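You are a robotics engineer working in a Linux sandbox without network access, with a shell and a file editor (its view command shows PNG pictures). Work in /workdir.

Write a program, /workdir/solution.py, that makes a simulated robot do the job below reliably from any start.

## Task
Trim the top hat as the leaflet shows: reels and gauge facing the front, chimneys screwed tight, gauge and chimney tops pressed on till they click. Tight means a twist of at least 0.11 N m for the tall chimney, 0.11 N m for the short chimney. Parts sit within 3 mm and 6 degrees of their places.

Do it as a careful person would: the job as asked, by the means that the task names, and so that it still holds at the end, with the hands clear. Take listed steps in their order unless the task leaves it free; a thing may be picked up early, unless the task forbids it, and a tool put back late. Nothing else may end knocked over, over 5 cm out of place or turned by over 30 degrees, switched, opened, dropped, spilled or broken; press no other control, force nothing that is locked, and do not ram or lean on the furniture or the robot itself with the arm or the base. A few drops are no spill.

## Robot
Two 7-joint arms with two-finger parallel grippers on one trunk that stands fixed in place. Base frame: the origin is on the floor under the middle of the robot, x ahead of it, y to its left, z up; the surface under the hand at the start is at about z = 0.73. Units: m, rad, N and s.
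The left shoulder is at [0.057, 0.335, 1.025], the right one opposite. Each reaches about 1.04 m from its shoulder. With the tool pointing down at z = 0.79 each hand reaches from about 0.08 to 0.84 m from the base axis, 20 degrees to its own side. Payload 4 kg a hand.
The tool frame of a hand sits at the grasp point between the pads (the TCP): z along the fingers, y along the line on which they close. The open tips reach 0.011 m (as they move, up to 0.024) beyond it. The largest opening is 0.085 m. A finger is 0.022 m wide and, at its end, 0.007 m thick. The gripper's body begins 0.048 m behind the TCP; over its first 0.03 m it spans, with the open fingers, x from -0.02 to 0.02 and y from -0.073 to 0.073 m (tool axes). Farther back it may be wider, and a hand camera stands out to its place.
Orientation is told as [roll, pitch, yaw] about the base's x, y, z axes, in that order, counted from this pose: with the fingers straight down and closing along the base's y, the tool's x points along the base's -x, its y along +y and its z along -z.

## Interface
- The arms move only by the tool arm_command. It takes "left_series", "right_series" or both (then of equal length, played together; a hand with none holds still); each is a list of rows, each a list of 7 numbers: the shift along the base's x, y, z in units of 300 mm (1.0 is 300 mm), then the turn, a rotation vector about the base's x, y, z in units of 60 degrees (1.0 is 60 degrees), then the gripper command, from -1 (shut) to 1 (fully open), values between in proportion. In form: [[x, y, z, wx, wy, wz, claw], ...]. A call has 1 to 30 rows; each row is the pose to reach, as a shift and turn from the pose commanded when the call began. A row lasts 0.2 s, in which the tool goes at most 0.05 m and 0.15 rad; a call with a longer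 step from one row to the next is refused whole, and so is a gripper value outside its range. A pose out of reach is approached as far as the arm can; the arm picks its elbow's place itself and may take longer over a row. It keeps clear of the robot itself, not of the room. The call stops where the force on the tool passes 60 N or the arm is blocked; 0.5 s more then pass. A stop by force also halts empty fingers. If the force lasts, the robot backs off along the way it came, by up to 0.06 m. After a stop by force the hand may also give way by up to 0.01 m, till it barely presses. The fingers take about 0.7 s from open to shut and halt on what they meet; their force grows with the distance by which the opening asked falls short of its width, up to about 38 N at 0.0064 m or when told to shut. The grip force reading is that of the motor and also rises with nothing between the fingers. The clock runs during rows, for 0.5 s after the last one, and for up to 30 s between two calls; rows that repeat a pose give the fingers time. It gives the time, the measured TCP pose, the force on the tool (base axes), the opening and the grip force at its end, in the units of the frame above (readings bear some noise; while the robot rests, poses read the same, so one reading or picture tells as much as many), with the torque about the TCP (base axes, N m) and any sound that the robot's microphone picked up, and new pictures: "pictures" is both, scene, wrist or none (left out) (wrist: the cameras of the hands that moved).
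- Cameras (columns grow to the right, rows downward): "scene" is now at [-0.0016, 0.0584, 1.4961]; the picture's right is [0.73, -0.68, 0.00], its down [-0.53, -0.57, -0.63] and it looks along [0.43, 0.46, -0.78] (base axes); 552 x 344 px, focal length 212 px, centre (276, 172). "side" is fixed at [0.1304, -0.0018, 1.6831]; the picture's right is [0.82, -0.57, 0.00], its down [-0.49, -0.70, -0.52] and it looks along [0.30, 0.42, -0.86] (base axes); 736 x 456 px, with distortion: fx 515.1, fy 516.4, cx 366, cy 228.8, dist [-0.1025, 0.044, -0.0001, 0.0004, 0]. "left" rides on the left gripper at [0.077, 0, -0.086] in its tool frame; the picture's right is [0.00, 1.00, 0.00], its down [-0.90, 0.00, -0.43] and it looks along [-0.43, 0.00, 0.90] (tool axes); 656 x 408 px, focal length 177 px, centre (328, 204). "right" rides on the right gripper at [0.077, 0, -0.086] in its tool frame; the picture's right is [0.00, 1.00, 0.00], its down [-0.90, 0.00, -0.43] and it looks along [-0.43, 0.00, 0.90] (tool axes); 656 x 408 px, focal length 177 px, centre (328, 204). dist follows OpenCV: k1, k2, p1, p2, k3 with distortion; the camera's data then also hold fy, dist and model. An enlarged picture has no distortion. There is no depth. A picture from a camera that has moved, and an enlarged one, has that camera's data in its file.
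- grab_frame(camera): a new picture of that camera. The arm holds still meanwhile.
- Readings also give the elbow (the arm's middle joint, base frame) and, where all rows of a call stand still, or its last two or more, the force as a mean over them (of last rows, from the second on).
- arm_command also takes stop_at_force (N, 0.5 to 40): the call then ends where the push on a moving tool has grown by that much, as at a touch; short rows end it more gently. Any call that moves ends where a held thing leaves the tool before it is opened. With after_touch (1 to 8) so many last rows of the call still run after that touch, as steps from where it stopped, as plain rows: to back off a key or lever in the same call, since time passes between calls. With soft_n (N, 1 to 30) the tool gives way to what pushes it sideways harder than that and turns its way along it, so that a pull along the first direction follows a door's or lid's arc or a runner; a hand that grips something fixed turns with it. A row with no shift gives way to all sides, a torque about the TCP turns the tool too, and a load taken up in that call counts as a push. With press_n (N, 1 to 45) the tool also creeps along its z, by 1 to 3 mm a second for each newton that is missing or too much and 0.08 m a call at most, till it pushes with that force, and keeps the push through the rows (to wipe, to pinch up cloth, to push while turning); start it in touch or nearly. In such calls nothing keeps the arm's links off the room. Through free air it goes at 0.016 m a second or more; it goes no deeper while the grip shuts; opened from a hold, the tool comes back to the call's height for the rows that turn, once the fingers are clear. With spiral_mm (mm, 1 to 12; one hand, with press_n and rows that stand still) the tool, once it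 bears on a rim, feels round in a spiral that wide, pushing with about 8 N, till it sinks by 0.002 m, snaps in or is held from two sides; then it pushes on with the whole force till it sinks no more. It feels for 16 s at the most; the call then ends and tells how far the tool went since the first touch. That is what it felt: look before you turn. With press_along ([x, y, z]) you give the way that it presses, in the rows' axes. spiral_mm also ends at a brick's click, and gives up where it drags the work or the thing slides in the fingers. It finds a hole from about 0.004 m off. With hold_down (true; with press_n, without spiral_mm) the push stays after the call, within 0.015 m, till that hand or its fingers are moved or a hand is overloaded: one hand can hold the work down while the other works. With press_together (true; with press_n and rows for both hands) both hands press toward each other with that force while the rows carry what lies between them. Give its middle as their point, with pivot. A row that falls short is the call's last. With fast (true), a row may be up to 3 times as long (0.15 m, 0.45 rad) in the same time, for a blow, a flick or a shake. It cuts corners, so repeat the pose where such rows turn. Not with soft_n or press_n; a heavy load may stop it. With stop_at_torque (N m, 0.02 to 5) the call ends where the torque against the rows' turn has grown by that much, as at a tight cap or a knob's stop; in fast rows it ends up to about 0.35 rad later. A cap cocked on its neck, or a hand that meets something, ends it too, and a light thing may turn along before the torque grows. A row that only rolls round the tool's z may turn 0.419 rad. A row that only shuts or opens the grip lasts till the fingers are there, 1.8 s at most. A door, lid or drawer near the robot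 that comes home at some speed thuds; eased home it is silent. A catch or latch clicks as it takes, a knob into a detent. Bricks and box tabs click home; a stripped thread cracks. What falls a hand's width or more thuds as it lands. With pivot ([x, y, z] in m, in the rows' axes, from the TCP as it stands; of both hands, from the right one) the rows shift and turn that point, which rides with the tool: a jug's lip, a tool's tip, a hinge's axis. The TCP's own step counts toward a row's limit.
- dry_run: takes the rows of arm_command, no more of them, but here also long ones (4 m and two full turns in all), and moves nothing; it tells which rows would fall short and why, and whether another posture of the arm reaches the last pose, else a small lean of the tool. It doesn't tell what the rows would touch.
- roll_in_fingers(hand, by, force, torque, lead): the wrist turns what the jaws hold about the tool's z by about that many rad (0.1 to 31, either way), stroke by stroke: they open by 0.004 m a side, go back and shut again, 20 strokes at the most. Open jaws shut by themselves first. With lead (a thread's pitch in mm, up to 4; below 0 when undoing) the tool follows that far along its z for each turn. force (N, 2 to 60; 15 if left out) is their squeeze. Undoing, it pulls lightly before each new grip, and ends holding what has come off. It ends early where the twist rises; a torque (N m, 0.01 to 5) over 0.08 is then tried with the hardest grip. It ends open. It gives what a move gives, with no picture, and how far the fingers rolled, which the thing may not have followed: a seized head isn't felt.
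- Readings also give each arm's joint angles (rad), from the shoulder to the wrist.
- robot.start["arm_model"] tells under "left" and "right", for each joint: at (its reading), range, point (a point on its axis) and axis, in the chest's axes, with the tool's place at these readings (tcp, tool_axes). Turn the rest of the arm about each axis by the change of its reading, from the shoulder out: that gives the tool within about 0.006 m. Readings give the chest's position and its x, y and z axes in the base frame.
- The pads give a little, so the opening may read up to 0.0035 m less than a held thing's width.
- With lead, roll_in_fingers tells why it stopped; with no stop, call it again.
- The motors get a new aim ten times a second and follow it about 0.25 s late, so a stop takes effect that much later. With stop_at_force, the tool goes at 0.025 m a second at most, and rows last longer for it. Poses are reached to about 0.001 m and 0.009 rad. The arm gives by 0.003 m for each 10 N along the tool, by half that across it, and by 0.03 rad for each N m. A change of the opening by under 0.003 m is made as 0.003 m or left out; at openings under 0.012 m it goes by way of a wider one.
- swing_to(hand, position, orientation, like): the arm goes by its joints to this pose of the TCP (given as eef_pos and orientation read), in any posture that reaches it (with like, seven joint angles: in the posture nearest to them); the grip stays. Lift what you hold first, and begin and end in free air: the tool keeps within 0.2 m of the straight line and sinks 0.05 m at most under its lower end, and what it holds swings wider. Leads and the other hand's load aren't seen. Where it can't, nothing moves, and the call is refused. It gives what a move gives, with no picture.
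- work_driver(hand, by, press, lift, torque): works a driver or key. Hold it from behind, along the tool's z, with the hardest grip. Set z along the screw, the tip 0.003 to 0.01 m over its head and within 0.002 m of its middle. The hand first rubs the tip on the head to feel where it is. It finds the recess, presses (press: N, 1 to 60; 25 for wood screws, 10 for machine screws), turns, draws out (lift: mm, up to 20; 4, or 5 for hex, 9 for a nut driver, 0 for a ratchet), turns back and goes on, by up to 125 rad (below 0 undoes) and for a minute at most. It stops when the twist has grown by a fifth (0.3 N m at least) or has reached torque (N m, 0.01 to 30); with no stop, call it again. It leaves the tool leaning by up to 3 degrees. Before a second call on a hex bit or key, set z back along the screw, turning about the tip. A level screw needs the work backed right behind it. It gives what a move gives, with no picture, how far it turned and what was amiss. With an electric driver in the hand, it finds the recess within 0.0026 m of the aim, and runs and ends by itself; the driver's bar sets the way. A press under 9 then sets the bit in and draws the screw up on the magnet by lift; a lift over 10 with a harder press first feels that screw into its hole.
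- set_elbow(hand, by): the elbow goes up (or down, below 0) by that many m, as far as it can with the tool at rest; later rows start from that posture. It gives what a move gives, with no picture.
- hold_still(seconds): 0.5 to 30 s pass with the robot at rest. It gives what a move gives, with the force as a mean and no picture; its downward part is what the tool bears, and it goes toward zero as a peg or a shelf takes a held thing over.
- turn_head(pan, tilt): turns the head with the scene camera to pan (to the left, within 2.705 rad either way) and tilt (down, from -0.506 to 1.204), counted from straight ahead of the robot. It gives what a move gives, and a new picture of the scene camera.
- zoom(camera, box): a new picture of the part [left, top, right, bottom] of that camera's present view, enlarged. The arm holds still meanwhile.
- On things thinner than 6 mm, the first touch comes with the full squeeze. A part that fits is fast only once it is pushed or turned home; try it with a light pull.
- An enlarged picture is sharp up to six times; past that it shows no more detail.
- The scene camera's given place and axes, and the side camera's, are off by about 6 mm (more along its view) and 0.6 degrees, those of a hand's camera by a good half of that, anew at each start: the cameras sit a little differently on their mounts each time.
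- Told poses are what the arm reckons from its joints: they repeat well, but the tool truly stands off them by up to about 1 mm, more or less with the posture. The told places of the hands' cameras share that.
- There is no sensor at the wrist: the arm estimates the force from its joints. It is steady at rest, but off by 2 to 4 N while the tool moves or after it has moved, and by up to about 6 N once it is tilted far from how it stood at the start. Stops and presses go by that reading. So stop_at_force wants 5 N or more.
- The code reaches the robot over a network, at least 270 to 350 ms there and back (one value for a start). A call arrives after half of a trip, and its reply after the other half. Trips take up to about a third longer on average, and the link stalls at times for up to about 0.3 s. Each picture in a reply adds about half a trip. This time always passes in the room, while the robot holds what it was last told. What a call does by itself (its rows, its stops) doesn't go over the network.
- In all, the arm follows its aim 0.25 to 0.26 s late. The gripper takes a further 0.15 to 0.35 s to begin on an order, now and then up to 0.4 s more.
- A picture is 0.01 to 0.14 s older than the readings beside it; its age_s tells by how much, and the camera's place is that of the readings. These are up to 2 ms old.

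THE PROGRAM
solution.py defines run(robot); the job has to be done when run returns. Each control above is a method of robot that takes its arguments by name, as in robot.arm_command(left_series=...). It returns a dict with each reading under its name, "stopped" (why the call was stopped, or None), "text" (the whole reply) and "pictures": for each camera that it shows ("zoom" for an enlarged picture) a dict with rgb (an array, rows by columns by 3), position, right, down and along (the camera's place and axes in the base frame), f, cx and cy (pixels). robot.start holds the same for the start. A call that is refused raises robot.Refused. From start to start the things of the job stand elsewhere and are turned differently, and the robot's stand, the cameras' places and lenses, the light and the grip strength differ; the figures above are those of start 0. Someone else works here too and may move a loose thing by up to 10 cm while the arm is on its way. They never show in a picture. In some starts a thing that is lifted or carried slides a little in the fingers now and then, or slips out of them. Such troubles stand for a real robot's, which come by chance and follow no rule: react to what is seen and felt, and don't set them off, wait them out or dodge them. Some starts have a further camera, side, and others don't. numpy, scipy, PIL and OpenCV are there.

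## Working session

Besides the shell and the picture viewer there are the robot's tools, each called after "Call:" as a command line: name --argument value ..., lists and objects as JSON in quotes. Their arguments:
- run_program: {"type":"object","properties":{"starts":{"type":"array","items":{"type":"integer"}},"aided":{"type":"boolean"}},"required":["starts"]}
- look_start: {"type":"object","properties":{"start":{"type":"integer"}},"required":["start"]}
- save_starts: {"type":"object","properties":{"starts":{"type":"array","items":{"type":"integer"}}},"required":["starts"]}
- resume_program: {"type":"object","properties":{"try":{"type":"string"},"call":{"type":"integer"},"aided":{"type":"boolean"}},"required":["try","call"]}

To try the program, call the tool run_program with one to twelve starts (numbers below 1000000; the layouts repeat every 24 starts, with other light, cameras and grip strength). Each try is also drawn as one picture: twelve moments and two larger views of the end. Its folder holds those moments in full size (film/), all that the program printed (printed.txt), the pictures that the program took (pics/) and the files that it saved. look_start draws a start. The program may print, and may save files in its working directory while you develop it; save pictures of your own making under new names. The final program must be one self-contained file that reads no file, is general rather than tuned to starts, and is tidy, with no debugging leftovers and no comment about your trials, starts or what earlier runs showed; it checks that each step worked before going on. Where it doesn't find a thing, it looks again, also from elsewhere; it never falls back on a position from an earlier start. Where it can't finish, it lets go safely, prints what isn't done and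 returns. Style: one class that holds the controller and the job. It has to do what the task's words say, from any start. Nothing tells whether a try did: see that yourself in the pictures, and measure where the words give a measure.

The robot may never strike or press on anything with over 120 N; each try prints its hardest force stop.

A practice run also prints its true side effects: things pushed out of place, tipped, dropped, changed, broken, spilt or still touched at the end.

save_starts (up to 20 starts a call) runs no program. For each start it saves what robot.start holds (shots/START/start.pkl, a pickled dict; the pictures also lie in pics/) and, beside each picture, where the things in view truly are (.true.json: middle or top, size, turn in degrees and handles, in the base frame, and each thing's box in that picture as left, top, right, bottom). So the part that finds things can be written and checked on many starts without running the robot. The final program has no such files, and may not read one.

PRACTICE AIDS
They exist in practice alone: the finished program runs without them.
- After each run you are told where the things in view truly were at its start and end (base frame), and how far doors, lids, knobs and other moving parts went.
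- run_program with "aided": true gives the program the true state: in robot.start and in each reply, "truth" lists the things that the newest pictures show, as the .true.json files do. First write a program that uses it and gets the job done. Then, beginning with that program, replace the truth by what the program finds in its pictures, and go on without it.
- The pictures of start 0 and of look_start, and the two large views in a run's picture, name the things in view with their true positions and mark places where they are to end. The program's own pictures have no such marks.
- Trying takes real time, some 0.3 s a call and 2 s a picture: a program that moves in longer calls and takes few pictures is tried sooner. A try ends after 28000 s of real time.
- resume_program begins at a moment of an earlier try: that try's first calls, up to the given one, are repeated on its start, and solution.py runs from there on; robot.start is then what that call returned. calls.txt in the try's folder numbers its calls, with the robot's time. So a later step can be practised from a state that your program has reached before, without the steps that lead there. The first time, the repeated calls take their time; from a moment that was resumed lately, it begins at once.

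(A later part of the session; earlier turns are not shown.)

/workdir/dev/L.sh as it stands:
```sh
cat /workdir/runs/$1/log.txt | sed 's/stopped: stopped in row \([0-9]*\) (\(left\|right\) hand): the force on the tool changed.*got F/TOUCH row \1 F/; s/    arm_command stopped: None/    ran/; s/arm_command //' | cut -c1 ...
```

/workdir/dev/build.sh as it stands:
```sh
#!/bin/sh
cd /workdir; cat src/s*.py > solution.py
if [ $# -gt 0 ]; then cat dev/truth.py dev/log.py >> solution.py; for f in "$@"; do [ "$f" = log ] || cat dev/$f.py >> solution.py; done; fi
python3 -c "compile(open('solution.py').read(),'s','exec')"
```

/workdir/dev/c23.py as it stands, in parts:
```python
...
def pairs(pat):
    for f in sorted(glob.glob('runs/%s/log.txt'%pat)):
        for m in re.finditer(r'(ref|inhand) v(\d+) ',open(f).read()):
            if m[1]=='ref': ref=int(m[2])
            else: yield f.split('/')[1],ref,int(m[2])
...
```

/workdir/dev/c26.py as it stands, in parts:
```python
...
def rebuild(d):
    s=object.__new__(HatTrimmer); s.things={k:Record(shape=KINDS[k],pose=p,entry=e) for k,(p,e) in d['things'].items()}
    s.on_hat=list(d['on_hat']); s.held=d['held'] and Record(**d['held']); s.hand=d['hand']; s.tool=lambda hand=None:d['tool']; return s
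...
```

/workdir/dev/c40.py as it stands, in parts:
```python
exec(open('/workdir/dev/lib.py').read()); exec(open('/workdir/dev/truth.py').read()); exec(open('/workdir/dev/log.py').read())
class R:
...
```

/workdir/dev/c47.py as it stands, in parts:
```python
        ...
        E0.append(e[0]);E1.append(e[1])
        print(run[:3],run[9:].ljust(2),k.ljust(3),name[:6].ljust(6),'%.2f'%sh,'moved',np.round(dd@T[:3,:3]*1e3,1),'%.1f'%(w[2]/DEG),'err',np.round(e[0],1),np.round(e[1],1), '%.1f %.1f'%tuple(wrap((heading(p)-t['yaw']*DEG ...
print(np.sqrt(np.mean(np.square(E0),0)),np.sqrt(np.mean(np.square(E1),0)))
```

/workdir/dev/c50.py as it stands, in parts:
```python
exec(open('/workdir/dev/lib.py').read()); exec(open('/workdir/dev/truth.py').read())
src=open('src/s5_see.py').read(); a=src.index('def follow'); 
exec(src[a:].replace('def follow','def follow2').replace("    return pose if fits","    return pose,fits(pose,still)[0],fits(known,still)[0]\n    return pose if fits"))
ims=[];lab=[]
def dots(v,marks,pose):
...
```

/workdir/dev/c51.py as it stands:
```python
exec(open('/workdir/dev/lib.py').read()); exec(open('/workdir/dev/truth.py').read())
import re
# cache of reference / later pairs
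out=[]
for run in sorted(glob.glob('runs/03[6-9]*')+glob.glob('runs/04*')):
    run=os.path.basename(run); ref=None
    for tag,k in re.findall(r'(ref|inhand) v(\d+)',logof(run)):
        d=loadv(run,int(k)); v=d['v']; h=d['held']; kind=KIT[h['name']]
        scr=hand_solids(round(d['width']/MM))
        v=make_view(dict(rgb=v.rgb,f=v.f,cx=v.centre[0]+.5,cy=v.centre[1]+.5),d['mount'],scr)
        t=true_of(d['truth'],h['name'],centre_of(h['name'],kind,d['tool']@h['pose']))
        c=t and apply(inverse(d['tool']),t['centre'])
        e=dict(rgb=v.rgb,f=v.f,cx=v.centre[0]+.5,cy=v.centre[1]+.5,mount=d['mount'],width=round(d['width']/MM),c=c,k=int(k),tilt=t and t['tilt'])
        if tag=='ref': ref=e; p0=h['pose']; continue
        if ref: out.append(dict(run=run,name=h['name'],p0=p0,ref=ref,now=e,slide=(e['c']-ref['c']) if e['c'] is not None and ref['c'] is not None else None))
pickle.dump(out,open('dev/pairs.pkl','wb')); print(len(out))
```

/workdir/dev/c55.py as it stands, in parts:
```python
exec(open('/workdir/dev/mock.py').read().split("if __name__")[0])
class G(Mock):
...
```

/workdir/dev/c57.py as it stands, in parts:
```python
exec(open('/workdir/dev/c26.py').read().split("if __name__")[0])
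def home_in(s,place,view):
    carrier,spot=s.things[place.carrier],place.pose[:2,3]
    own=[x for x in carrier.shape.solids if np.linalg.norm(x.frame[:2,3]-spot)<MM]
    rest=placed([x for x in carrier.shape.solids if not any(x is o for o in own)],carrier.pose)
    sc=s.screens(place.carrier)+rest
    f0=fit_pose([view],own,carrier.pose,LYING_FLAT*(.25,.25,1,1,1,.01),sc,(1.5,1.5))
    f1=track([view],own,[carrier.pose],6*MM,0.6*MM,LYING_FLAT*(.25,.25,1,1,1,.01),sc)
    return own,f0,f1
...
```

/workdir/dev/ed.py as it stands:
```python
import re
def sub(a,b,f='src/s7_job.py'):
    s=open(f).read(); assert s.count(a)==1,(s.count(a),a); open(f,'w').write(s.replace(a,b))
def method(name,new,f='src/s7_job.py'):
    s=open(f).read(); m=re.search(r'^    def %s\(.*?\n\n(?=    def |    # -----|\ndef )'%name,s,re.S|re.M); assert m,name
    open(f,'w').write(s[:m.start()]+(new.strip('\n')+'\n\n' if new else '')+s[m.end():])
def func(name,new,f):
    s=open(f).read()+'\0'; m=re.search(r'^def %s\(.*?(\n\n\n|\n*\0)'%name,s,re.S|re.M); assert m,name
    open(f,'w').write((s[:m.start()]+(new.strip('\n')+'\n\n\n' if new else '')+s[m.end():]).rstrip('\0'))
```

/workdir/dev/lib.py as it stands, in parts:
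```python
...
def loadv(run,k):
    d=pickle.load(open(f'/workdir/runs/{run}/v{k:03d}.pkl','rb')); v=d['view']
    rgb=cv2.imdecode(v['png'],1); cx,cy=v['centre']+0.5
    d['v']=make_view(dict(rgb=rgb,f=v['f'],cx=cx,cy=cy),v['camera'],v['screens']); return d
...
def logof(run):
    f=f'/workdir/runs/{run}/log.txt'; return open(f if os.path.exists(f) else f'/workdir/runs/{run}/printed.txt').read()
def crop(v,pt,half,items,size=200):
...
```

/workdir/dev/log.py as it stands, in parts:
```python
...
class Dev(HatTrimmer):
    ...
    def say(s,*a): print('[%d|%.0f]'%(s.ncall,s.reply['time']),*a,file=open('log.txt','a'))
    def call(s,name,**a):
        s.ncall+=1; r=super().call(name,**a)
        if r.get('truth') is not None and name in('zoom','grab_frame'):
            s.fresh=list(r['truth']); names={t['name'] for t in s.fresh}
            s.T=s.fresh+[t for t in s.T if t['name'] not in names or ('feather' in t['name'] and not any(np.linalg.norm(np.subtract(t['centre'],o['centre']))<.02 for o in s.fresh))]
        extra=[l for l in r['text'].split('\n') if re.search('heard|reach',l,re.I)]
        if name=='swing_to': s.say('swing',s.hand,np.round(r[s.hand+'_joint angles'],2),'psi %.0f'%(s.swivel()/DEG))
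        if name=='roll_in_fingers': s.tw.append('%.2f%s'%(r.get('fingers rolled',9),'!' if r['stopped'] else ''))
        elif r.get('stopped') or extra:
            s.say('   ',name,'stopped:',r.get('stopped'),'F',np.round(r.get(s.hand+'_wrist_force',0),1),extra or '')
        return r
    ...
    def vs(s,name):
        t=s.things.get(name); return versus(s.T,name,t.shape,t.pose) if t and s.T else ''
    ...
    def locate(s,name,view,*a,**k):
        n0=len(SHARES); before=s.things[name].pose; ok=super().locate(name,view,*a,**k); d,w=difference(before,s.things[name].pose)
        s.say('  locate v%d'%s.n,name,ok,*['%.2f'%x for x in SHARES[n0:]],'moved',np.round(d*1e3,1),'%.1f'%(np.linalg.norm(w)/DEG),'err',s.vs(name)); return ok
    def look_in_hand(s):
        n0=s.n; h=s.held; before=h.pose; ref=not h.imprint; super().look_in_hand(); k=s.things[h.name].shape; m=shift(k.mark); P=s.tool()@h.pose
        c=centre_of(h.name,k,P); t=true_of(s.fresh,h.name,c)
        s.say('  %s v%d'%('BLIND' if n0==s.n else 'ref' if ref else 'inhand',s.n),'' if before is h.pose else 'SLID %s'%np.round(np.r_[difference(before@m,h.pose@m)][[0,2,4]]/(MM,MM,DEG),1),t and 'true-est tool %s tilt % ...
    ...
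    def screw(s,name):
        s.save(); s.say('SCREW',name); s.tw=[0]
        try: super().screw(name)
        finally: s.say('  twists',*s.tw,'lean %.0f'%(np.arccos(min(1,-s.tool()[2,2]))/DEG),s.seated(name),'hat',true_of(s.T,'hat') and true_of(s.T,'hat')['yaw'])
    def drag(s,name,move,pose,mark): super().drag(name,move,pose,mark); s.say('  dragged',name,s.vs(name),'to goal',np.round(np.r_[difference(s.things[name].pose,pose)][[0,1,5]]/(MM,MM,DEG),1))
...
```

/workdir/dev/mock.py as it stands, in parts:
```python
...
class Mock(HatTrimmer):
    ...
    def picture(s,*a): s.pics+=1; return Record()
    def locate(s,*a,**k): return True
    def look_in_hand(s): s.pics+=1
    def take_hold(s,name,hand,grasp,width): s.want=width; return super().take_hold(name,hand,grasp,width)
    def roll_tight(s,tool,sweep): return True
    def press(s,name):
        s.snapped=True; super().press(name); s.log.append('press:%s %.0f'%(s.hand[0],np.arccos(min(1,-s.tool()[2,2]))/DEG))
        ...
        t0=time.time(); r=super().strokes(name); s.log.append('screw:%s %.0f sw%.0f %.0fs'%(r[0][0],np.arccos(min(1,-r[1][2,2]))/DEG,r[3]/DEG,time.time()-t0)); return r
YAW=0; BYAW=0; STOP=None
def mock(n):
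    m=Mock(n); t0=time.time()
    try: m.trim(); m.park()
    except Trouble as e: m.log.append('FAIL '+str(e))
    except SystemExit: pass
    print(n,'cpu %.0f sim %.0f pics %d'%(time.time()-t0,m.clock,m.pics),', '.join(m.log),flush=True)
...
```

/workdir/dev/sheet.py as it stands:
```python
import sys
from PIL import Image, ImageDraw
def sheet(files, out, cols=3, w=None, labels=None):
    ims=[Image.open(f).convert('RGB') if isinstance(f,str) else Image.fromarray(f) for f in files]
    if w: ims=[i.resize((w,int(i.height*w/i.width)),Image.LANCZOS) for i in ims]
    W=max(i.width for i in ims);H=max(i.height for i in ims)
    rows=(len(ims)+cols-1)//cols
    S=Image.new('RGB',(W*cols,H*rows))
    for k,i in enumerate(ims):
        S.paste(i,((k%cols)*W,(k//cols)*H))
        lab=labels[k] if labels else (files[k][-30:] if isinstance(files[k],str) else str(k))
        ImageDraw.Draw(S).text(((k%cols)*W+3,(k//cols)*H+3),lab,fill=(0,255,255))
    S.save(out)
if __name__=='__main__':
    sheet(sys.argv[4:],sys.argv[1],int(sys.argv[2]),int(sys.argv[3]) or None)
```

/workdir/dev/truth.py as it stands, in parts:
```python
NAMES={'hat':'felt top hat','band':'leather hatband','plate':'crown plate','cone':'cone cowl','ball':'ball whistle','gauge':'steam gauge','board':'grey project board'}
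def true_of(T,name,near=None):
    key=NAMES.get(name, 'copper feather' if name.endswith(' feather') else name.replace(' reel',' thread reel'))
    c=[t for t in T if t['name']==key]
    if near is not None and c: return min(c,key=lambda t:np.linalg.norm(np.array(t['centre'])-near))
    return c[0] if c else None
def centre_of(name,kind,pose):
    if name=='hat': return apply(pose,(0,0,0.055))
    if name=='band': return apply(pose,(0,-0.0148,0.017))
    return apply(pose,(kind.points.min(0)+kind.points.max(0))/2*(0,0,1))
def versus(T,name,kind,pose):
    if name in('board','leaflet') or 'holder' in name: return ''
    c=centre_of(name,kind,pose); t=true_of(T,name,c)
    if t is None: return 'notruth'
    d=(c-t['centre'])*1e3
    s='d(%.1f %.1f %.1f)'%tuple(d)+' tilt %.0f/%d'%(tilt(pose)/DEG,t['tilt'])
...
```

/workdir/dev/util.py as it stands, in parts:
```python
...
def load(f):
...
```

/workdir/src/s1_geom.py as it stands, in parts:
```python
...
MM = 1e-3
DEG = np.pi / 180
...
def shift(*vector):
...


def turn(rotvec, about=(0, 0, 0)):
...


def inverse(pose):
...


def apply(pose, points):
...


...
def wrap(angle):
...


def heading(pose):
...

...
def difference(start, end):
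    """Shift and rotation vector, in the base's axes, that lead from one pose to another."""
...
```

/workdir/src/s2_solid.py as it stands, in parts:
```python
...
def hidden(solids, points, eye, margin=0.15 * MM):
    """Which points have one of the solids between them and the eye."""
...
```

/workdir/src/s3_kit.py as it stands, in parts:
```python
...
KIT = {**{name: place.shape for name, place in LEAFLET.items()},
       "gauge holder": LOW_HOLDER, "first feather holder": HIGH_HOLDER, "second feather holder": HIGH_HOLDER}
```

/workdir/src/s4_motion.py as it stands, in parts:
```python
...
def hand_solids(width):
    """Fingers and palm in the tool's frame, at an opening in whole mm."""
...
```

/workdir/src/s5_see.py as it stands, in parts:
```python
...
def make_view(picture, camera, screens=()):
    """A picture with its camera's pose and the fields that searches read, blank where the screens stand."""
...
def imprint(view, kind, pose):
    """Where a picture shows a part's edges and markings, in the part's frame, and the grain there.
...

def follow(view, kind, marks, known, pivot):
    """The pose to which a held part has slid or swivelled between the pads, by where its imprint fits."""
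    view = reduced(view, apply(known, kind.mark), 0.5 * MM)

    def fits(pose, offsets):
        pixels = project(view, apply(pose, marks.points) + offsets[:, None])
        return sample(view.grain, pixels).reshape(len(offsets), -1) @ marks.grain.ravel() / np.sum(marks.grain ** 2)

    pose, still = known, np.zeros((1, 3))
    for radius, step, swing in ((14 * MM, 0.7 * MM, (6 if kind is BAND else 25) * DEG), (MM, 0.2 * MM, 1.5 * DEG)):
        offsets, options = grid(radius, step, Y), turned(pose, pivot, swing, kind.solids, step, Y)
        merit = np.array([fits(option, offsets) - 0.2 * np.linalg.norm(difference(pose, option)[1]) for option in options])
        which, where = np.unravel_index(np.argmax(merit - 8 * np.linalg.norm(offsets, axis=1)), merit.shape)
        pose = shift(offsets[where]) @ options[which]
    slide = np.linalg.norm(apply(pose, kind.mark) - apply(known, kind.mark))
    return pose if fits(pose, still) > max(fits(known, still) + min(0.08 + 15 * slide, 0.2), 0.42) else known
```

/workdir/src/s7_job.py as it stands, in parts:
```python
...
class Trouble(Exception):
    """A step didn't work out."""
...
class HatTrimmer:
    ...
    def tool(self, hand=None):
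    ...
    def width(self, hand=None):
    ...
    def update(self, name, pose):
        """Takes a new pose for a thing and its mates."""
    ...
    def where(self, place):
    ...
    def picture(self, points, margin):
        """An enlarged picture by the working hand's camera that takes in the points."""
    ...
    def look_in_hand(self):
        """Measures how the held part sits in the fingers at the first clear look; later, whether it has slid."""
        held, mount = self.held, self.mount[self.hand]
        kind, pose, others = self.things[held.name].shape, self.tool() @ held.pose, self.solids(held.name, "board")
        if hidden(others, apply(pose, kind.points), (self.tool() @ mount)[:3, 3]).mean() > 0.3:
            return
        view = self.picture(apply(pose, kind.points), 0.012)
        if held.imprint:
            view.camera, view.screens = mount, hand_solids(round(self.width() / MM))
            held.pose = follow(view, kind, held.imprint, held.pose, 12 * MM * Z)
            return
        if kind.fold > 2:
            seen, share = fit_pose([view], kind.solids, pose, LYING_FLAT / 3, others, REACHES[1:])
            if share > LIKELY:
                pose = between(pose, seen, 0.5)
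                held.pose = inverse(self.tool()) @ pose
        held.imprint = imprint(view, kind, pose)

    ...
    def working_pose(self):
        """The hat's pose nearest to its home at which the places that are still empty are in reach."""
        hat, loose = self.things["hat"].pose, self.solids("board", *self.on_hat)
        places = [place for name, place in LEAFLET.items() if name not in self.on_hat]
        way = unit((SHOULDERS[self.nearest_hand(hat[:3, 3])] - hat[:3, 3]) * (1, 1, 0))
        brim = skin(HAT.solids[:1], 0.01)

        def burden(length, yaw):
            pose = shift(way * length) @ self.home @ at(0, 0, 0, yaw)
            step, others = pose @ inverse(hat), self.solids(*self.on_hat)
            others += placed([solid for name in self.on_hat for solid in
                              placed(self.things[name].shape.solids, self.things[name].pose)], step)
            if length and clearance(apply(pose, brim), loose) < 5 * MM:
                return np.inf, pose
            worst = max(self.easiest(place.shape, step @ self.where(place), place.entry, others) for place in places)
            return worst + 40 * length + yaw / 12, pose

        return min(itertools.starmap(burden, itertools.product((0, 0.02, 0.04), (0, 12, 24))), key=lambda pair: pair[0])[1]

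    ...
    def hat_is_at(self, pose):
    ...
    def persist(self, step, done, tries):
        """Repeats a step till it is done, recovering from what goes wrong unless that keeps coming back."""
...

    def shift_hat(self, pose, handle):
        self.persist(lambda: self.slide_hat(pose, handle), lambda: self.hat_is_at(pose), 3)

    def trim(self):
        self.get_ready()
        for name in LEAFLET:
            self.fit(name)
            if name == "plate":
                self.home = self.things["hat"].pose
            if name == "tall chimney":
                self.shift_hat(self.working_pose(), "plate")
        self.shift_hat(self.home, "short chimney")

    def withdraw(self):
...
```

```bash
cd /workdir; OMP_NUM_THREADS=1 python3 dev/c51.py; cat > dev/c52.py <<'EOF'
exec(open('/workdir/dev/lib.py').read())
P=pickle.load(open('dev/pairs.pkl','rb'))
def V(e): return make_view(e,e['mount'],hand_solids(e['width']))
src=open('src/s5_see.py').read(); a=src.index('def follow'); 
exec(src[a:].replace('def follow','def follow2').replace("    slide = ","    return pose,fits(pose,still)[0],fits(known,still)[0]\n    slide = "))
part=int(sys.argv[1])
for i,p in enumerate(P):
    if i%2!=part: continue
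    kind=KIT[p['name']]; r=V(p['ref']); v=V(p['now']); p0=p['p0']; m=shift(kind.mark)
    q=imprint(r,kind,p0)
    if q is None: continue
    pose,x,y=follow2(v,kind,q,p0,12*MM*Z); sl=np.linalg.norm(apply(pose,kind.mark)-apply(p0,kind.mark))
    tr=0 if p['slide'] is None else np.hypot(*p['slide'][[0,2]])
    if (x>y+min(0.08+15*sl,0.2)-0.04 and x>0.35) or tr>1.8*MM:
        print(p['run'][1:3],p['run'][9:].ljust(2),str(p['now']['k']).ljust(3),p['name'][:6].ljust(6),'%-10s'%('?' if p['slide'] is None else '%.1f %.1f'%tuple(p['slide'][[0,2]]*1e3)),'| known %.2f new %.2f slide %.1f'%(y,x,sl*1e3),' '.join('%.1f'%u for u in np.r_[difference(p0@m,pose@m)][[0,2,4]]/(MM,MM,DEG)),flush=True)
EOF
(OMP_NUM_THREADS=1 timeout 500 python3 dev/c52.py 0 > /tmp/o0 & OMP_NUM_THREADS=1 timeout 500 python3 dev/c52.py 1 > /tmp/o1; wait); sort /tmp/o0 /tmp/o1
```

```text
238
38 9  26  band   -2.2 5.6   | known 0.47 new 0.96 slide 6.8 -3.3 5.9 -3.5
39 27 33  band   -0.4 0.5   | known 0.66 new 0.77 slide 1.1 -0.5 0.9 -0.5
39 30 36  band   -1.2 6.0   | known 0.46 new 0.94 slide 5.8 -2.5 5.2 -2.6
39 32 33  band   -1.2 1.5   | known 0.43 new 0.76 slide 3.5 -1.7 3.1 -1.7
39 35 26  band   0.0 0.9    | known 0.84 new 0.92 slide 1.2 -0.5 1.0 -0.6
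39 35 83  cone   -0.8 -0.1  | known 0.28 new 0.50 slide 0.6 -0.6 0.1 -7.9
40 28 36  red re 1.1 0.3    | known 0.93 new 0.99 slide 0.6 -0.3 -0.5 -1.4
40 29 100 blue r 0.7 -1.2   | known 0.25 new 0.48 slide 7.2 -7.2 -0.2 -21.5
40 29 143 ball   -0.6 1.6   | known 0.49 new 0.61 slide 1.4 -0.2 1.4 -1.5
40 29 145 ball   -1.4 3.0   | known 0.47 new 0.61 slide 1.4 -0.2 1.4 -2.0
40 29 147 ball   -0.8 2.4   | known 0.42 new 0.56 slide 1.4 -0.1 1.4 -0.8
40 29 148 ball   -1.0 2.1   | known 0.42 new 0.56 slide 1.4 -0.3 1.4 -2.8
40 29 149 ball   -0.6 3.2   | known 0.44 new 0.57 slide 1.4 0.0 1.4 0.0
40 29 150 ball   -0.6 2.1   | known 0.52 new 0.61 slide 0.9 0.0 0.9 -1.5
40 29 152 ball   -1.2 2.2   | known 0.46 new 0.57 slide 1.4 -0.3 1.4 -2.8
40 29 153 ball   -0.7 2.4   | known 0.44 new 0.57 slide 1.0 0.7 0.7 0.0
40 29 154 ball   -27.9 13.6 | known 0.00 new 0.00 slide 0.0 0.0 0.0 0.0
40 29 172 gauge  0.0 -4.3   | known 0.09 new 0.54 slide 1.8 1.4 1.2 -7.1
40 29 174 gauge  -0.7 -4.9  | known 0.03 new 0.69 slide 3.6 2.6 2.5 -3.6
40 29 34  red re 0.7 0.1    | known 0.89 new 0.99 slide 0.5 0.5 0.2 0.0
40 29 64  blue r 0.1 -0.6   | known 0.72 new 0.77 slide 0.2 0.0 -0.2 -2.3
40 29 73  blue r -0.6 -0.5  | known 0.32 new 0.44 slide 2.7 -2.3 1.4 -6.8
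40 29 74  blue r -0.4 0.4   | known 0.52 new 0.70 slide 0.0 -0.0 0.0 -4.5
40 29 76  blue r -1.5 -3.3  | known 0.25 new 0.59 slide 7.9 -7.7 1.5 -13.1
40 29 77  blue r -1.4 -3.5  | known 0.23 new 0.53 slide 7.9 -7.7 1.5 -13.1
40 29 78  blue r -0.8 -3.2  | known 0.36 new 0.72 slide 2.5 -1.4 -2.1 -4.5
40 29 83  blue r -1.0 0.3   | known 0.48 new 0.68 slide 0.0 0.0 0.0 -5.3
40 29 85  blue r 0.4 -0.4   | known 0.26 new 0.54 slide 7.2 -6.4 3.5 -14.6
40 29 86  blue r 0.1 -0.1   | known 0.24 new 0.40 slide 2.4 -1.8 1.6 -5.3
40 29 87  blue r -0.0 -0.6  | known 0.25 new 0.54 slide 7.8 -6.9 3.7 -15.9
40 29 88  blue r -0.1 -0.9  | known 0.50 new 0.79 slide 0.3 -0.2 0.2 -5.3
40 29 90  blue r 0.1 -0.7   | known 0.25 new 0.56 slide 8.7 -7.2 4.9 -14.1
40 29 91  blue r -0.1 -0.2  | known 0.25 new 0.56 slide 6.9 -6.0 3.4 -14.1
40 29 92  blue r -0.3 -0.8  | known 0.43 new 0.77 slide 0.0 0.0 0.0 -5.3
40 29 97  blue r 0.9 0.1    | known 0.58 new 0.69 slide 0.7 -0.0 0.7 -3.0
40 29 99  blue r 1.5 -0.3   | known 0.27 new 0.48 slide 5.2 -5.1 -1.0 -18.2
40 34 47  band   -0.1 3.1   | known 0.53 new 0.85 slide 3.4 -1.3 3.2 -1.4
40 34 77  purple -1.0 -2.6  | known 0.30 new 0.81 slide 2.8 -0.5 -2.8 1.8
40 34 94  tall c -0.8 -0.1  | known 0.69 new 0.82 slide 0.9 0.3 0.8 1.1
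40 35 26  band   -0.2 1.3   | known 0.81 new 0.89 slide 1.0 -0.5 0.9 -0.5
41 52 81  tall c 0.7 -0.0   | known 0.59 new 0.67 slide 0.4 0.4 0.0 0.8
41 52 83  tall c 0.1 -0.7   | known 0.65 new 0.73 slide 0.9 0.6 -0.7 0.5
41 53 105 ball   0.8 -2.8   | known 0.40 new 0.68 slide 4.3 -4.1 1.2 -6.3
41 53 121 left f -1.8 0.9   | known 0.60 new 0.60 slide 0.3 0.2 -0.2 0.2
41 53 39  band   -1.0 0.6   | known 0.71 new 0.84 slide 1.2 -0.5 1.1 -0.3
41 53 46  red re 1.0 0.3    | known 0.40 new 0.75 slide 11.1 -10.3 4.2 -18.2
41 53 98  cone   0.3 -0.5   | known 0.52 new 0.60 slide 1.3 0.4 -1.2 -3.1
41 54 26  band   -0.5 1.5   | known 0.86 new 0.94 slide 0.8 -0.3 0.7 -0.4
41 54 81  ball   0.0 0.5    | known 0.32 new 0.37 slide 0.3 -0.3 0.0 3.5
41 59 103 gauge  2.0 0.3    | known 0.54 new 0.55 slide 1.1 -0.9 0.7 0.0
41 59 37  red re 0.5 0.1    | known 0.81 new 1.02 slide 1.0 0.7 0.7 0.7
41 59 47  green  -2.6 -0.3  | known 0.65 new 0.94 slide 2.5 -2.1 1.4 0.0
41 59 70  short  -1.3 0.2   | known 0.41 new 0.64 slide 0.8 -0.7 -0.4 2.1
```

```bash
cd /workdir; sh dev/L.sh 041_start53 170 | grep -n -A16 "PLAN red reel" | head -40; cat > dev/c58.py <<'EOF'
exec(open('/workdir/dev/lib.py').read())
P=pickle.load(open('dev/pairs.pkl','rb'))
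def V(e): return make_view(e,e['mount'],hand_solids(e['width']))
ims=[];lab=[]
for a in sys.argv[1:]:
    run,k=a.split(':'); p=next(p for p in P if p['run']==run and p['now']['k']==int(k))
    kind=KIT[p['name']]; r=V(p['ref']); v=V(p['now']); p0=p['p0']; q=imprint(r,kind,p0); pose=follow(v,kind,q,p0,12*MM*Z)
    c=apply(p0,kind.mark)
    ims+=[crop(r,c,0.032,[(kind.solids,p0)],400),crop(v,c,0.032,[(kind.solids,p0)],400),crop(v,c,0.032,[(kind.solids,pose)],400)]; lab+=[a,'known','new']
sheet(ims,'dev/a.png',3,None,lab)
EOF
OMP_NUM_THREADS=1 python3 dev/c58.py 041_start53:46 040_start29:85 041_start53:105
```

```text
30:[83|368] PLAN red reel left lean 15/15 w 27.5  0.1s
31-[85|372]   locate v42 red reel True 0.91 0.91 moved [ 2.2 -0.4  0. ] 0.0 err d(-0.2 0.2 0.0) tilt 0/0
32-[88|378]   grip 27.3
33-[89|378]   ref v43 SLID [-0.3 -0.1 -0. ] true-est tool [ 0.3 -0.   0.1] tilt 0/0
34-[92|386]   inhand v44  true-est tool [ 0.8  0.4 -0.5] tilt 0/0
35-[93|386]   locate v45 band True 0.61 0.61 0.62 moved [-0.7  0.   0. ] 0.2 err d(-0.8 0.3 0.0) tilt 0/0 dyaw -0.1
36-[95|391]     TOUCH row 5 F [2.2 0.3 2.9] 
37-[95|391]   X offset [-2.3  2.2  0. ] left 26.4
38-[96|396]     stopped: stopped in row 2 (left hand): it sank and bears again, or is held from two sides; the commanded pose is now the measured one F [0.6 2.  3.7] 
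39-[96|396]   X spiral 4.1s [-1.8  1.9  0.5] left 0.5 [0.6 2.  3.7] {'stopped': 'stopped in row 2 (left hand): it sank and bears again, or is held from two sides; the comman
40-[97|396]   inhand v46 SLID [-10.    4.  -18.2] true-est tool [11.4 -0.  -3.6] tilt 0/18
41-[97|396]   put: above goal [-3.4 15.9 -5.1]
42-[100|400]   locate v47 band True 0.54 0.63 0.69 moved [-0.3  0.9  0. ] 1.0 err d(-0.2 0.1 0.0) tilt 0/0 dyaw -0.1
43-[100|400]   seating v47 red reel True 0.78 0.78 0.67 TRUE in hat [-89 -72  25] foot 7 yaw -4 tilt 0
44-[100|400] BRING yellow reel
45-[100|400] PLAN yellow reel left lean 0/0 w 27.5  0.7s
46-[102|405]   locate v48 yellow reel True 0.77 0.77 moved [0.5 1.2 0. ] 0.0 err d(0.1 0.1 0.0) tilt 0/0
```

View /workdir/dev/a.png

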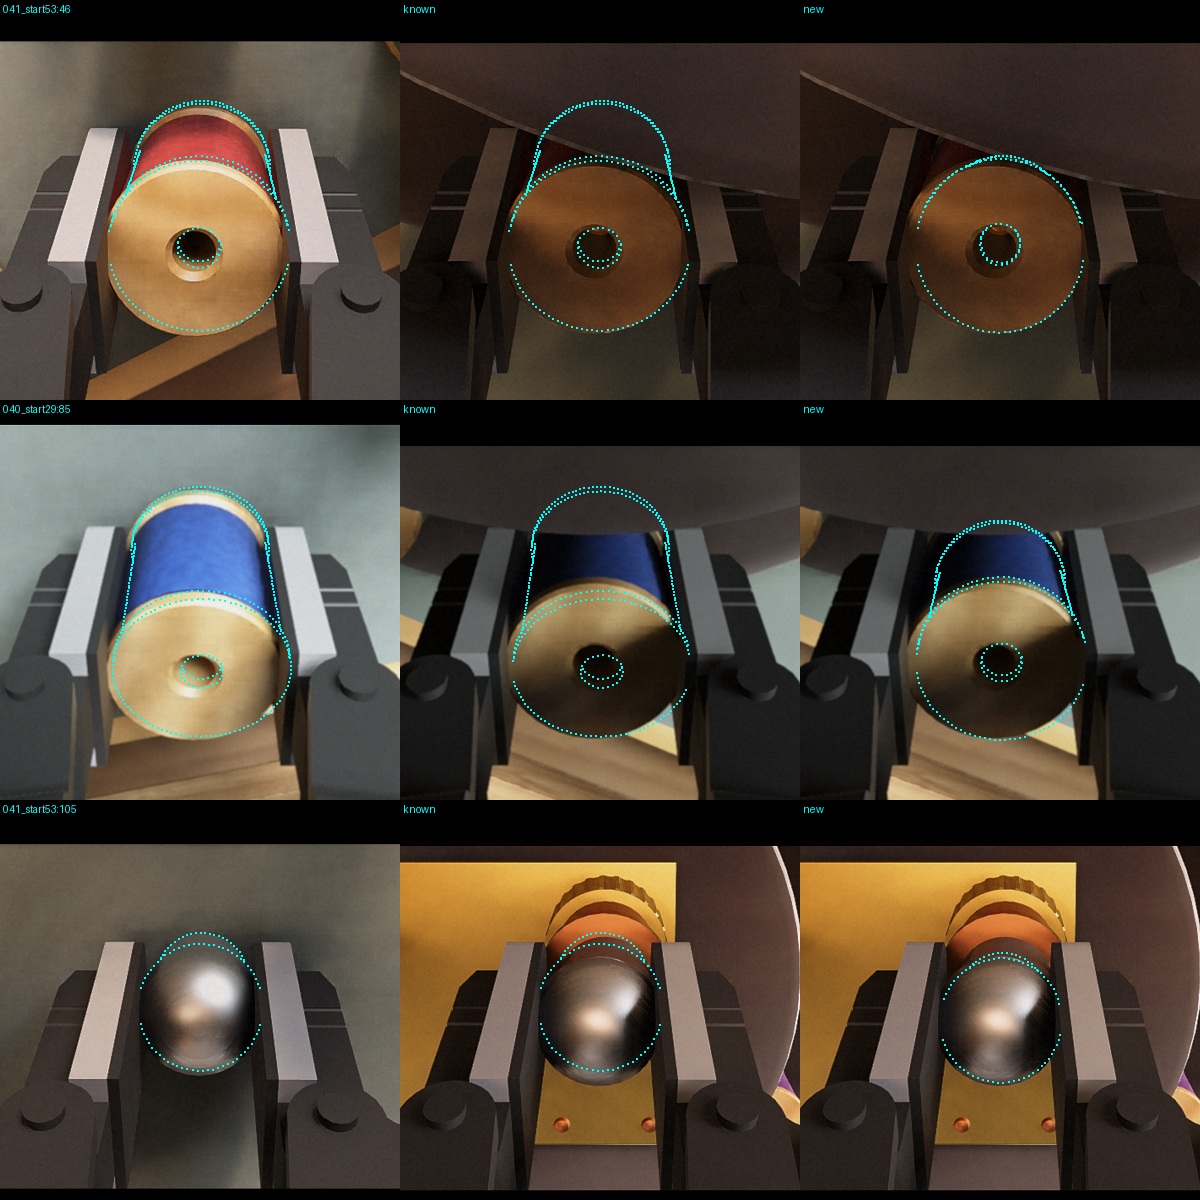

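```bash
cd /workdir; cat > /tmp/e2.py <<'EOF'
exec(open('/workdir/dev/ed.py').read())
sub('''        if hidden(others, apply(pose, kind.points), (self.tool() @ mount)[:3, 3]).mean() > 0.3:
            return
        view = self.picture(apply(pose, kind.points), 0.012)
        if held.imprint:
            view.camera, view.screens = mount, hand_solids(round(self.width() / MM))
            held.pose = follow(view, kind, held.imprint, held.pose, 12 * MM * Z)
            return
''','''        shown = ~hidden(others, apply(pose, (held.imprint or kind).points), (self.tool() @ mount)[:3, 3], -MM)
        if shown.mean() < 0.7:
            return
        view = self.picture(apply(pose, kind.points), 0.012)
        if held.imprint:
            view.camera, view.screens = mount, hand_solids(round(self.width() / MM))
            marks = Record(points=held.imprint.points[shown], grain=held.imprint.grain[shown])
            held.pose = follow(view, kind, marks, held.pose, 12 * MM * Z)
            return
''')
EOF
python3 /tmp/e2.py
cat > dev/c59.py <<'EOF'
exec(open('/workdir/dev/c26.py').read().split("if __name__")[0])
part=int(sys.argv[1])
for i,run in enumerate(sorted(glob.glob('runs/039*')+glob.glob('runs/04*'))):
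    if i%2!=part: continue
    run=os.path.basename(run); q=None
    for tag,k in re.findall(r'(ref|inhand) v(\d+)',logof(run)):
        d=loadv(run,int(k)); v=d['v']; s=rebuild(d); s.mount={d['hand']:d['mount']}; s.width=lambda:d['width']; took=[]
        s.picture=lambda *a:(took.append(1),v)[1]; kind=KIT[s.held.name]
        t=true_of(d['truth'],s.held.name,centre_of(s.held.name,kind,d['tool']@s.held.pose)); c=t and apply(inverse(d['tool']),t['centre'])
        if tag=='ref':
            s.held.imprint=None; s.look_in_hand(); q=s.held.imprint; p0=s.held.pose; c0=c
            if not took: print(run[1:3],run[9:],k,s.held.name,'ref now blind')
            continue
        if q is None: continue
        s.held.imprint=q; s.held.pose=p0; s.look_in_hand(); m=shift(kind.mark); tr=(c-c0)[[0,2]]*1e3 if c is not None and c0 is not None else np.zeros(2)
        e=np.r_[difference(p0@m,s.held.pose@m)][[0,2,4]]/(MM,MM,DEG)
        if not took or np.any(e) or np.hypot(*tr)>1.8: print(run[1:3],run[9:],k,s.held.name[:6],'true',np.round(tr,1),'tilt',t and t['tilt'],'BLIND' if not took else np.round(e,1),flush=True)
EOF
(OMP_NUM_THREADS=1 timeout 560 python3 dev/c59.py 0 > /tmp/o0 2>&1 & OMP_NUM_THREADS=1 timeout 560 python3 dev/c59.py 1 > /tmp/o1 2>&1; wait); sort /tmp/o0 /tmp/o1
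```

```text
39 27 33 band true [-0.4  0.5] tilt 0 [-0.5  0.9 -0.5]
39 27 57 blue r true [-0.2 -0.6] tilt 0 BLIND
39 27 58 blue r true [ 0.2 -0.2] tilt 0 BLIND
39 30 36 band true [-1.2  6. ] tilt 3 [-2.5  5.2 -2.6]
39 32 33 band true [-1.2  1.5] tilt 2 [-1.7  3.1 -1.7]
39 35 83 cone true [-0.8 -0.1] tilt 2 [-0.6  0.  -7.1]
40 28 100 blue r true [ 0.5 -0.2] tilt 3 BLIND
40 28 57 blue r true [ 0.1 -0.5] tilt 3 BLIND
40 28 58 blue r true [ 0.6 -0.9] tilt 2 BLIND
40 28 61 blue r true [ 0.8 -0.1] tilt 2 BLIND
40 28 62 blue r true [ 0.4 -0.3] tilt 2 BLIND
40 28 71 blue r true [-0.7 -0.3] tilt 3 BLIND
40 28 74 blue r true [ 0.1 -0.4] tilt 3 BLIND
40 28 75 blue r true [-0.2  0.4] tilt 3 BLIND
40 28 84 blue r true [ 0.1 -0. ] tilt 3 BLIND
40 28 87 blue r true [-0.3  0.1] tilt 2 BLIND
40 28 88 blue r true [-0.3 -0. ] tilt 2 BLIND
40 28 97 blue r true [ 0.3 -0.4] tilt 3 BLIND
40 29 100 blue r true [ 0.7 -1.2] tilt 2 BLIND
40 29 143 ball true [-0.6  1.6] tilt 0 [-0.1  1.4 -0.8]
40 29 145 ball true [-1.4  3. ] tilt 0 [-0.1  1.4 -0.8]
40 29 147 ball true [-0.8  2.4] tilt 1 [-0.1  1.4 -0.8]
40 29 148 ball true [-1.   2.1] tilt 5 [-0.3  1.4 -2.8]
40 29 149 ball true [-0.6  3.2] tilt 1 [0.5 0.7 0. ]
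40 29 150 ball true [-0.6  2.1] tilt 1 [ 0.6  0.2 -0.8]
40 29 152 ball true [-1.2  2.2] tilt 2 [-0.1  1.4 -0.8]
40 29 153 ball true [-0.7  2.4] tilt 3 [0.7 0.5 0. ]
40 29 154 ball true [-27.9  13.6] tilt 0 [0. 0. 0.]
40 29 172 gauge true [ 0.  -4.3] tilt 20 [ 1.4  1.2 -7.1]
40 29 174 gauge true [-0.7 -4.9] tilt 14 [ 2.6  2.5 -3.6]
40 29 57 blue r true [-0.5 -0.5] tilt 2 BLIND
40 29 58 blue r true [-0.3  0. ] tilt 2 BLIND
40 29 59 blue r true [0.1 0.5] tilt 2 BLIND
40 29 62 blue r true [ 0.5 -0.4] tilt 2 BLIND
40 29 63 blue r true [0.1 0.2] tilt 2 BLIND
40 29 71 blue r true [ 0.  -0.4] tilt 3 BLIND
40 29 72 blue r true [-0.2 -0.6] tilt 3 BLIND
40 29 73 blue r true [-0.6 -0.5] tilt 3 BLIND
40 29 74 blue r true [-0.4  0.4] tilt 3 [-0.2  0.2 -4.5]
40 29 76 blue r true [-1.5 -3.3] tilt 3 BLIND
40 29 77 blue r true [-1.4 -3.5] tilt 8 BLIND
40 29 78 blue r true [-0.8 -3.2] tilt 8 [-1.4 -2.1 -4.5]
40 29 83 blue r true [-1.   0.3] tilt 4 [ 0.   0.  -5.3]
40 29 85 blue r true [ 0.4 -0.4] tilt 2 BLIND
40 29 86 blue r true [ 0.1 -0.1] tilt 2 BLIND
40 29 87 blue r true [-0.  -0.6] tilt 2 BLIND
40 29 88 blue r true [-0.1 -0.9] tilt 2 [-0.2  0.2 -5.3]
40 29 90 blue r true [ 0.1 -0.7] tilt 2 BLIND
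40 29 91 blue r true [-0.1 -0.2] tilt 2 BLIND
40 29 92 blue r true [-0.3 -0.8] tilt 2 [ 0.   0.  -6.1]
40 29 97 blue r true [0.9 0.1] tilt 2 [-0.   0.7 -3. ]
40 29 99 blue r true [ 1.5 -0.3] tilt 2 BLIND
40 34 47 band true [-0.1  3.1] tilt 2 [-1.3  3.2 -1.4]
40 34 77 purple true [-1.  -2.6] tilt 0 [-0.5 -3.   1.8]
40 34 94 tall c true [-0.8 -0.1] tilt 0 [0.1 1.  1.1]
41 53 105 ball true [ 0.8 -2.8] tilt 5 [-1.  -1.5 -2.8]
41 53 121 left f true [-1.8  0.9] tilt 1 [0. 0. 0.]
41 53 39 band true [-1.   0.6] tilt 1 [-0.5  1.1 -0.3]
41 53 46 red re true [1.  0.3] tilt 0 BLIND
41 59 103 gauge true [2.  0.3] tilt 2 [0. 0. 0.]
41 59 37 red re true [0.5 0.1] tilt 0 [0.7 0.7 0.7]
41 59 47 green  true [-2.6 -0.3] tilt 1 [-2.1  1.4  0. ]
41 59 70 short  true [-1.3  0.2] tilt 3 [-0.7 -0.4  2.1]
```

```bash
cd /workdir; cat > /tmp/e3.py <<'EOF'
exec(open('/workdir/dev/ed.py').read())
sub('itertools.product((0, 0.02, 0.04), (0, 12, 24))','itertools.product((0, 0.025), (0, 12, 24))')
method('shift_hat','''
    def shift_hat(self, pose, name):
        with contextlib.suppress(Trouble):
            self.persist(lambda: self.slide_hat(pose, name), lambda: self.hat_is_at(pose), 3)

    def turn_hat_back(self):
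        """Gives the hat its first heading by the short chimney, but only the way that tightens that."""
        hat, chimney = self.things["hat"].pose, self.things["short chimney"].pose
        angle = min(wrap(heading(self.home) - heading(hat)), 0)
        self.shift_hat(turn(Z * angle, chimney[:3, 3]) @ hat, "short chimney")
''')
sub('''        self.shift_hat(self.home, "short chimney")
''','''        self.turn_hat_back()
''')
f='dev/mock.py'
sub('''    def locate(s,*a,**k): return True
''','''    def locate(s,name,view,radius=0,swing=0,about=None):
        if about is not None and swing>15*DEG:
            s.nips=getattr(s,'nips',0)+1
            if s.nips%6==0: s.update('hat',turn(-Z*float(os.environ.get('TURN',18))*DEG,about)@s.things['hat'].pose)
        return True
    def home_in(s,*a): return True
    def slide_hat(s,pose,name):
        t0=time.time(); super().slide_hat(pose,name); s.log.append('slid:%s %.0f'%(s.hand[0],np.arccos(min(1,-s.tool()[2,2]))/DEG))
''',f)
sub("    def roll_tight(s,tool,sweep): return True\n","",f)
sub("YAW=0; BYAW=0; STOP=None","""YAW=0; BYAW=0; STOP=None
_i=Trouble.__init__
def _l(self,*a): _i(self,*a); print('   trouble',*a)
Trouble.__init__=_l""",f)
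f='dev/log.py'
sub("        if name=='roll_in_fingers': s.tw.append('%.2f%s'%(r.get('fingers rolled',9),'!' if r['stopped'] else ''))\n        elif r.get","        if r.get",f)
sub("""finally: s.say('  twists',*s.tw,'lean""","""finally: s.say('  screwed',name in s.tight,'lean""",f)
sub("""    def look_in_hand(s):""","""    def home_in(s,place,view):
        sp=s.where(place)[:3,3]; r=super().home_in(place,view); s.say('  home_in',r,'%.2f'%SHARES[-1],np.round((s.where(place)[:3,3]-sp)*1e3,1)); return r
    def look_in_hand(s):""",f)
sub("""'%.1f'%(np.linalg.norm(w)/DEG),'err',s.vs(name)); return ok""","""'%.1f'%(w[2]/DEG),'err',s.vs(name),*(['yaws',[t and t['yaw'] for t in (true_of(s.fresh,n) for n in('hat','short chimney','tall chimney'))]] if len(a)>2 else [])); return ok""",f)
EOF
python3 /tmp/e3.py; cat dev/c56.py; seq 0 11 | OMP_NUM_THREADS=1 timeout 570 xargs -P2 -n1 python3 dev/mock.py 2>&1 | sed 's/.*\(pla[te]*:[lr] [0-9/]*\)/&/' | cut -c1-700
```

```text
exec(open('/workdir/dev/lib.py').read()); exec(open('/workdir/dev/truth.py').read())
for run in sys.argv[1:]:
    last=None; out=[]
    for f in sorted(glob.glob(f'runs/{run}/v*.pkl')):
        d=pickle.load(open(f,'rb'))
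        if 'short chimney' not in d['on_hat']: continue
        T=d['allT']; h=true_of(T,'hat'); 
        r=(h['yaw'],)+tuple(round((true_of(T,n)['yaw']-h['yaw']+180)%360-180) for n in ('short chimney','tall chimney','plate','band'))
        if last is None or max(abs(np.subtract(r,last)))>2: out.append('%s%s'%(f[-7:-4],r))
        last=r
    print(run,*out)
0 cpu 12 sim 551 pics 91 band:l 15/15, redl:l 15/15, yell:l 15/15, grel:l 0/0, blul:l 0/0, purl:l 0/0, plae:l 0/0, shoy:l 0/0, screw:l 0 sw210 0s, taly:l 0/0, screw:l 0 sw210 0s, hat 0 0 1s, slid:l 0, cone:l 0/0, press:l 0, ball:l 0/0, press:l 0, gaue:l 0/0, press:l 0, rigr:l 0/0, lefr:l 10/10v
1 cpu 14 sim 575 pics 94 band:l 20/20, redl:l 15/15, yell:l 15/15, grel:l 0/0, blul:l 15/15(stop w28) 3s, blul:l 0/0, purl:l 0/0, plae:l 0/0, shoy:l 31/60v, screw:l 0 sw210 0s, taly:l 0/0, screw:l 0 sw210 0s, hat 0 0 1s, slid:l 0, cone:l 0/0, press:l 0, ball:l 0/0, press:l 0, gaue:l 0/0, press:l 0, rigr:l 0/0, lefr:l 10/10v
2 cpu 12 sim 610 pics 97 band:l 20/20, redl:l 0/0, yell:l 0/0, grel:l 0/0, blul:l 0/0, purl:l 0/0, plae:l 10/10, shoy:l 15/15, screw:l 15 sw135 0s, taly:l 15/15, screw:l 30 sw120 0s, hat 0 24 1s, slid:l 10, cone:l 15/15, press:l 10, ball:l 15/15, press:l 10, gaue:r 30/30, press:l 10, rigr:r 20/20, lefr:r 0/0(stop w2), lefr:l 40/40, slid:l 15
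3 cpu 12 sim 637 pics 99 band:l 50/50(stop w3), band:l 20/20, redl:l 15/15, yell:l 0/0, grel:l 0/0, blul:l 0/0, purl:l 0/0, plae:l 10/10, shoy:l 15/15, screw:r 15 sw135 0s, taly:r 15/15, screw:r 30 sw105 0s, hat 0 24 1s, slid:r 10, cone:r 15/15, press:r 20, ball:r 15/15, press:r 10, gaue:r 10/10, press:r 10, rigr:r 10/10, lefr:r 0/0(stop w2), lefr:l 40/40, slid:r 15
4 cpu 11 sim 641 pics 97 band:l 40/40, redl:l 30/30, yell:l 0/0, grel:l 0/0, blul:l 0/0, purl:l 0/0, plae:l 10/10, shoy:l 15/15, screw:l 30 sw105 0s, taly:l 30/30, screw:l 30 sw75 0s, hat 0 24 1s, slid:l 20, cone:l 30/30, press:l 20, ball:l 15/15, press:l 20, gaue:r 30/30, press:l 10, rigr:r 30/30, lefr:r 0/0(stop w2), lefr:l 40/40, slid:l 30
5 cpu 12 sim 649 pics 97 band:l 25/25, redl:l 15/15, yell:l 0/0, grel:l 0/0, blul:l 0/0, purl:l 0/0, plae:r 20/20, shoy:r 15/15, screw:l 15 sw105 0s, taly:l 15/15, screw:l 30 sw90 0s, hat 0 24 1s, slid:l 10, cone:l 15/15, press:l 20, ball:l 15/15, press:l 20, gaue:r 20/20, press:l 10, rigr:r 20/20, lefr:r 0/0(stop w2), lefr:l 40/40, slid:l 30
6 cpu 12 sim 568 pics 93 band:l 20/20(stop w57), band:l 20/20, redl:l 0/0, yell:l 15/15, grel:l 0/0, blul:l 0/0, purl:l 0/0, plae:l 0/0, shoy:l 0/0, screw:l 0 sw210 0s, taly:l 0/0, screw:l 0 sw210 0s, hat 0 0 1s, slid:l 0, cone:l 17/45v, press:l 0, ball:l 15/15, press:l 0, gaue:l 0/0, press:l 0, rigr:l 0/0, lefr:l 10/10v
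7 cpu 14 sim 599 pics 96 band:l 20/20(stop w57), band:l 15/15, redl:l 15/15, yell:l 15/15, grel:l 15/15, blul:l 15/15(stop w28) 3s, blul:l 0/0, purl:l 0/0, plae:l 0/0, shoy:l 0/0, screw:l 0 sw210 0s, taly:l 0/0, screw:l 0 sw210 0s, hat 0 0 1s, slid:l 0, cone:l 30/30, press:l 0, ball:l 0/0, press:l 0, gaue:l 0/0, press:l 0, rigr:l 0/0, lefr:l 10/10v
8 cpu 14 sim 666 pics 102 band:l 30/30(stop w3), band:l 20/20, redl:l 15/15, yell:l 0/0, grel:l 0/0, blul:l 0/0, purl:l 0/0, plae:l 10/10, shoy:l 1/1(stop w28) 2s, shoy:l 31/60v, screw:l 15 sw105 0s, taly:l 15/15, screw:l 30 sw90 0s, hat 0 24 0s, slid:l 10, cone:l 15/15, press:l 20, ball:l 15/15, press:l 20, gaue:r 20/20, press:l 10, rigr:r 20/20, lefr:r 0/0(stop w2), lefr:l 40/40, slid:l 30
9 cpu 19 sim 568 pics 93 band:l 15/15(stop w57), band:l 20/20, redl:l 15/15, yell:l 15/15, grel:l 0/0, blul:l 0/0, purl:l 0/0, plae:l 0/0, shoy:l 0/0, screw:l 0 sw210 0s, taly:l 0/0, screw:l 0 sw210 0s, hat 0 0 1s, slid:l 0, cone:l 15/15, travel 3s, travel 4s, press:l 0, ball:l 0/0, press:l 0, gaue:l 0/0, press:l 0, rigr:l 0/0, lefr:l 10/10v
10 cpu 12 sim 673 pics 99 band:l 40/40(stop w3), band:l 20/20, redl:l 15/15, yell:l 0/0, grel:l 0/0, blul:l 0/0, purl:l 0/0, plae:r 20/20, !reach[0.724 2.122 2.006], shoy:r 15/15, screw:r 15 sw105 0s, taly:r 30/30, screw:r 30 sw75 0s, hat 0 24 1s, slid:r 20, cone:r 30/30, press:l 20, ball:r 15/15, press:r 20, gaue:r 20/20, press:l 10, rigr:r 20/20, lefr:r 0/0(stop w2), lefr:l 40/40, slid:l 30
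11 cpu 14 sim 609 pics 98 band:l 20/20, redl:l 15/15, yell:l 15/15, grel:l 15/15, blul:l 15/15, purl:l 0/0, plae:l 0/0, shoy:l 34/60v, screw:l 0 sw210 0s, taly:l 0/0, screw:l 0 sw210 0s, hat 0 0 1s, slid:l 0, cone:l 0/0, press:l 0, ball:l 0/0, press:l 0, gaue:l 0/0(stop w38) 2s, gaue:l 30/60v(stop w38), gaue:l 0/0, press:l 0, rigr:l 0/0, lefr:l 10/10
```

```bash
cd /workdir; sh dev/build.sh log
```

```text
(no output)
```

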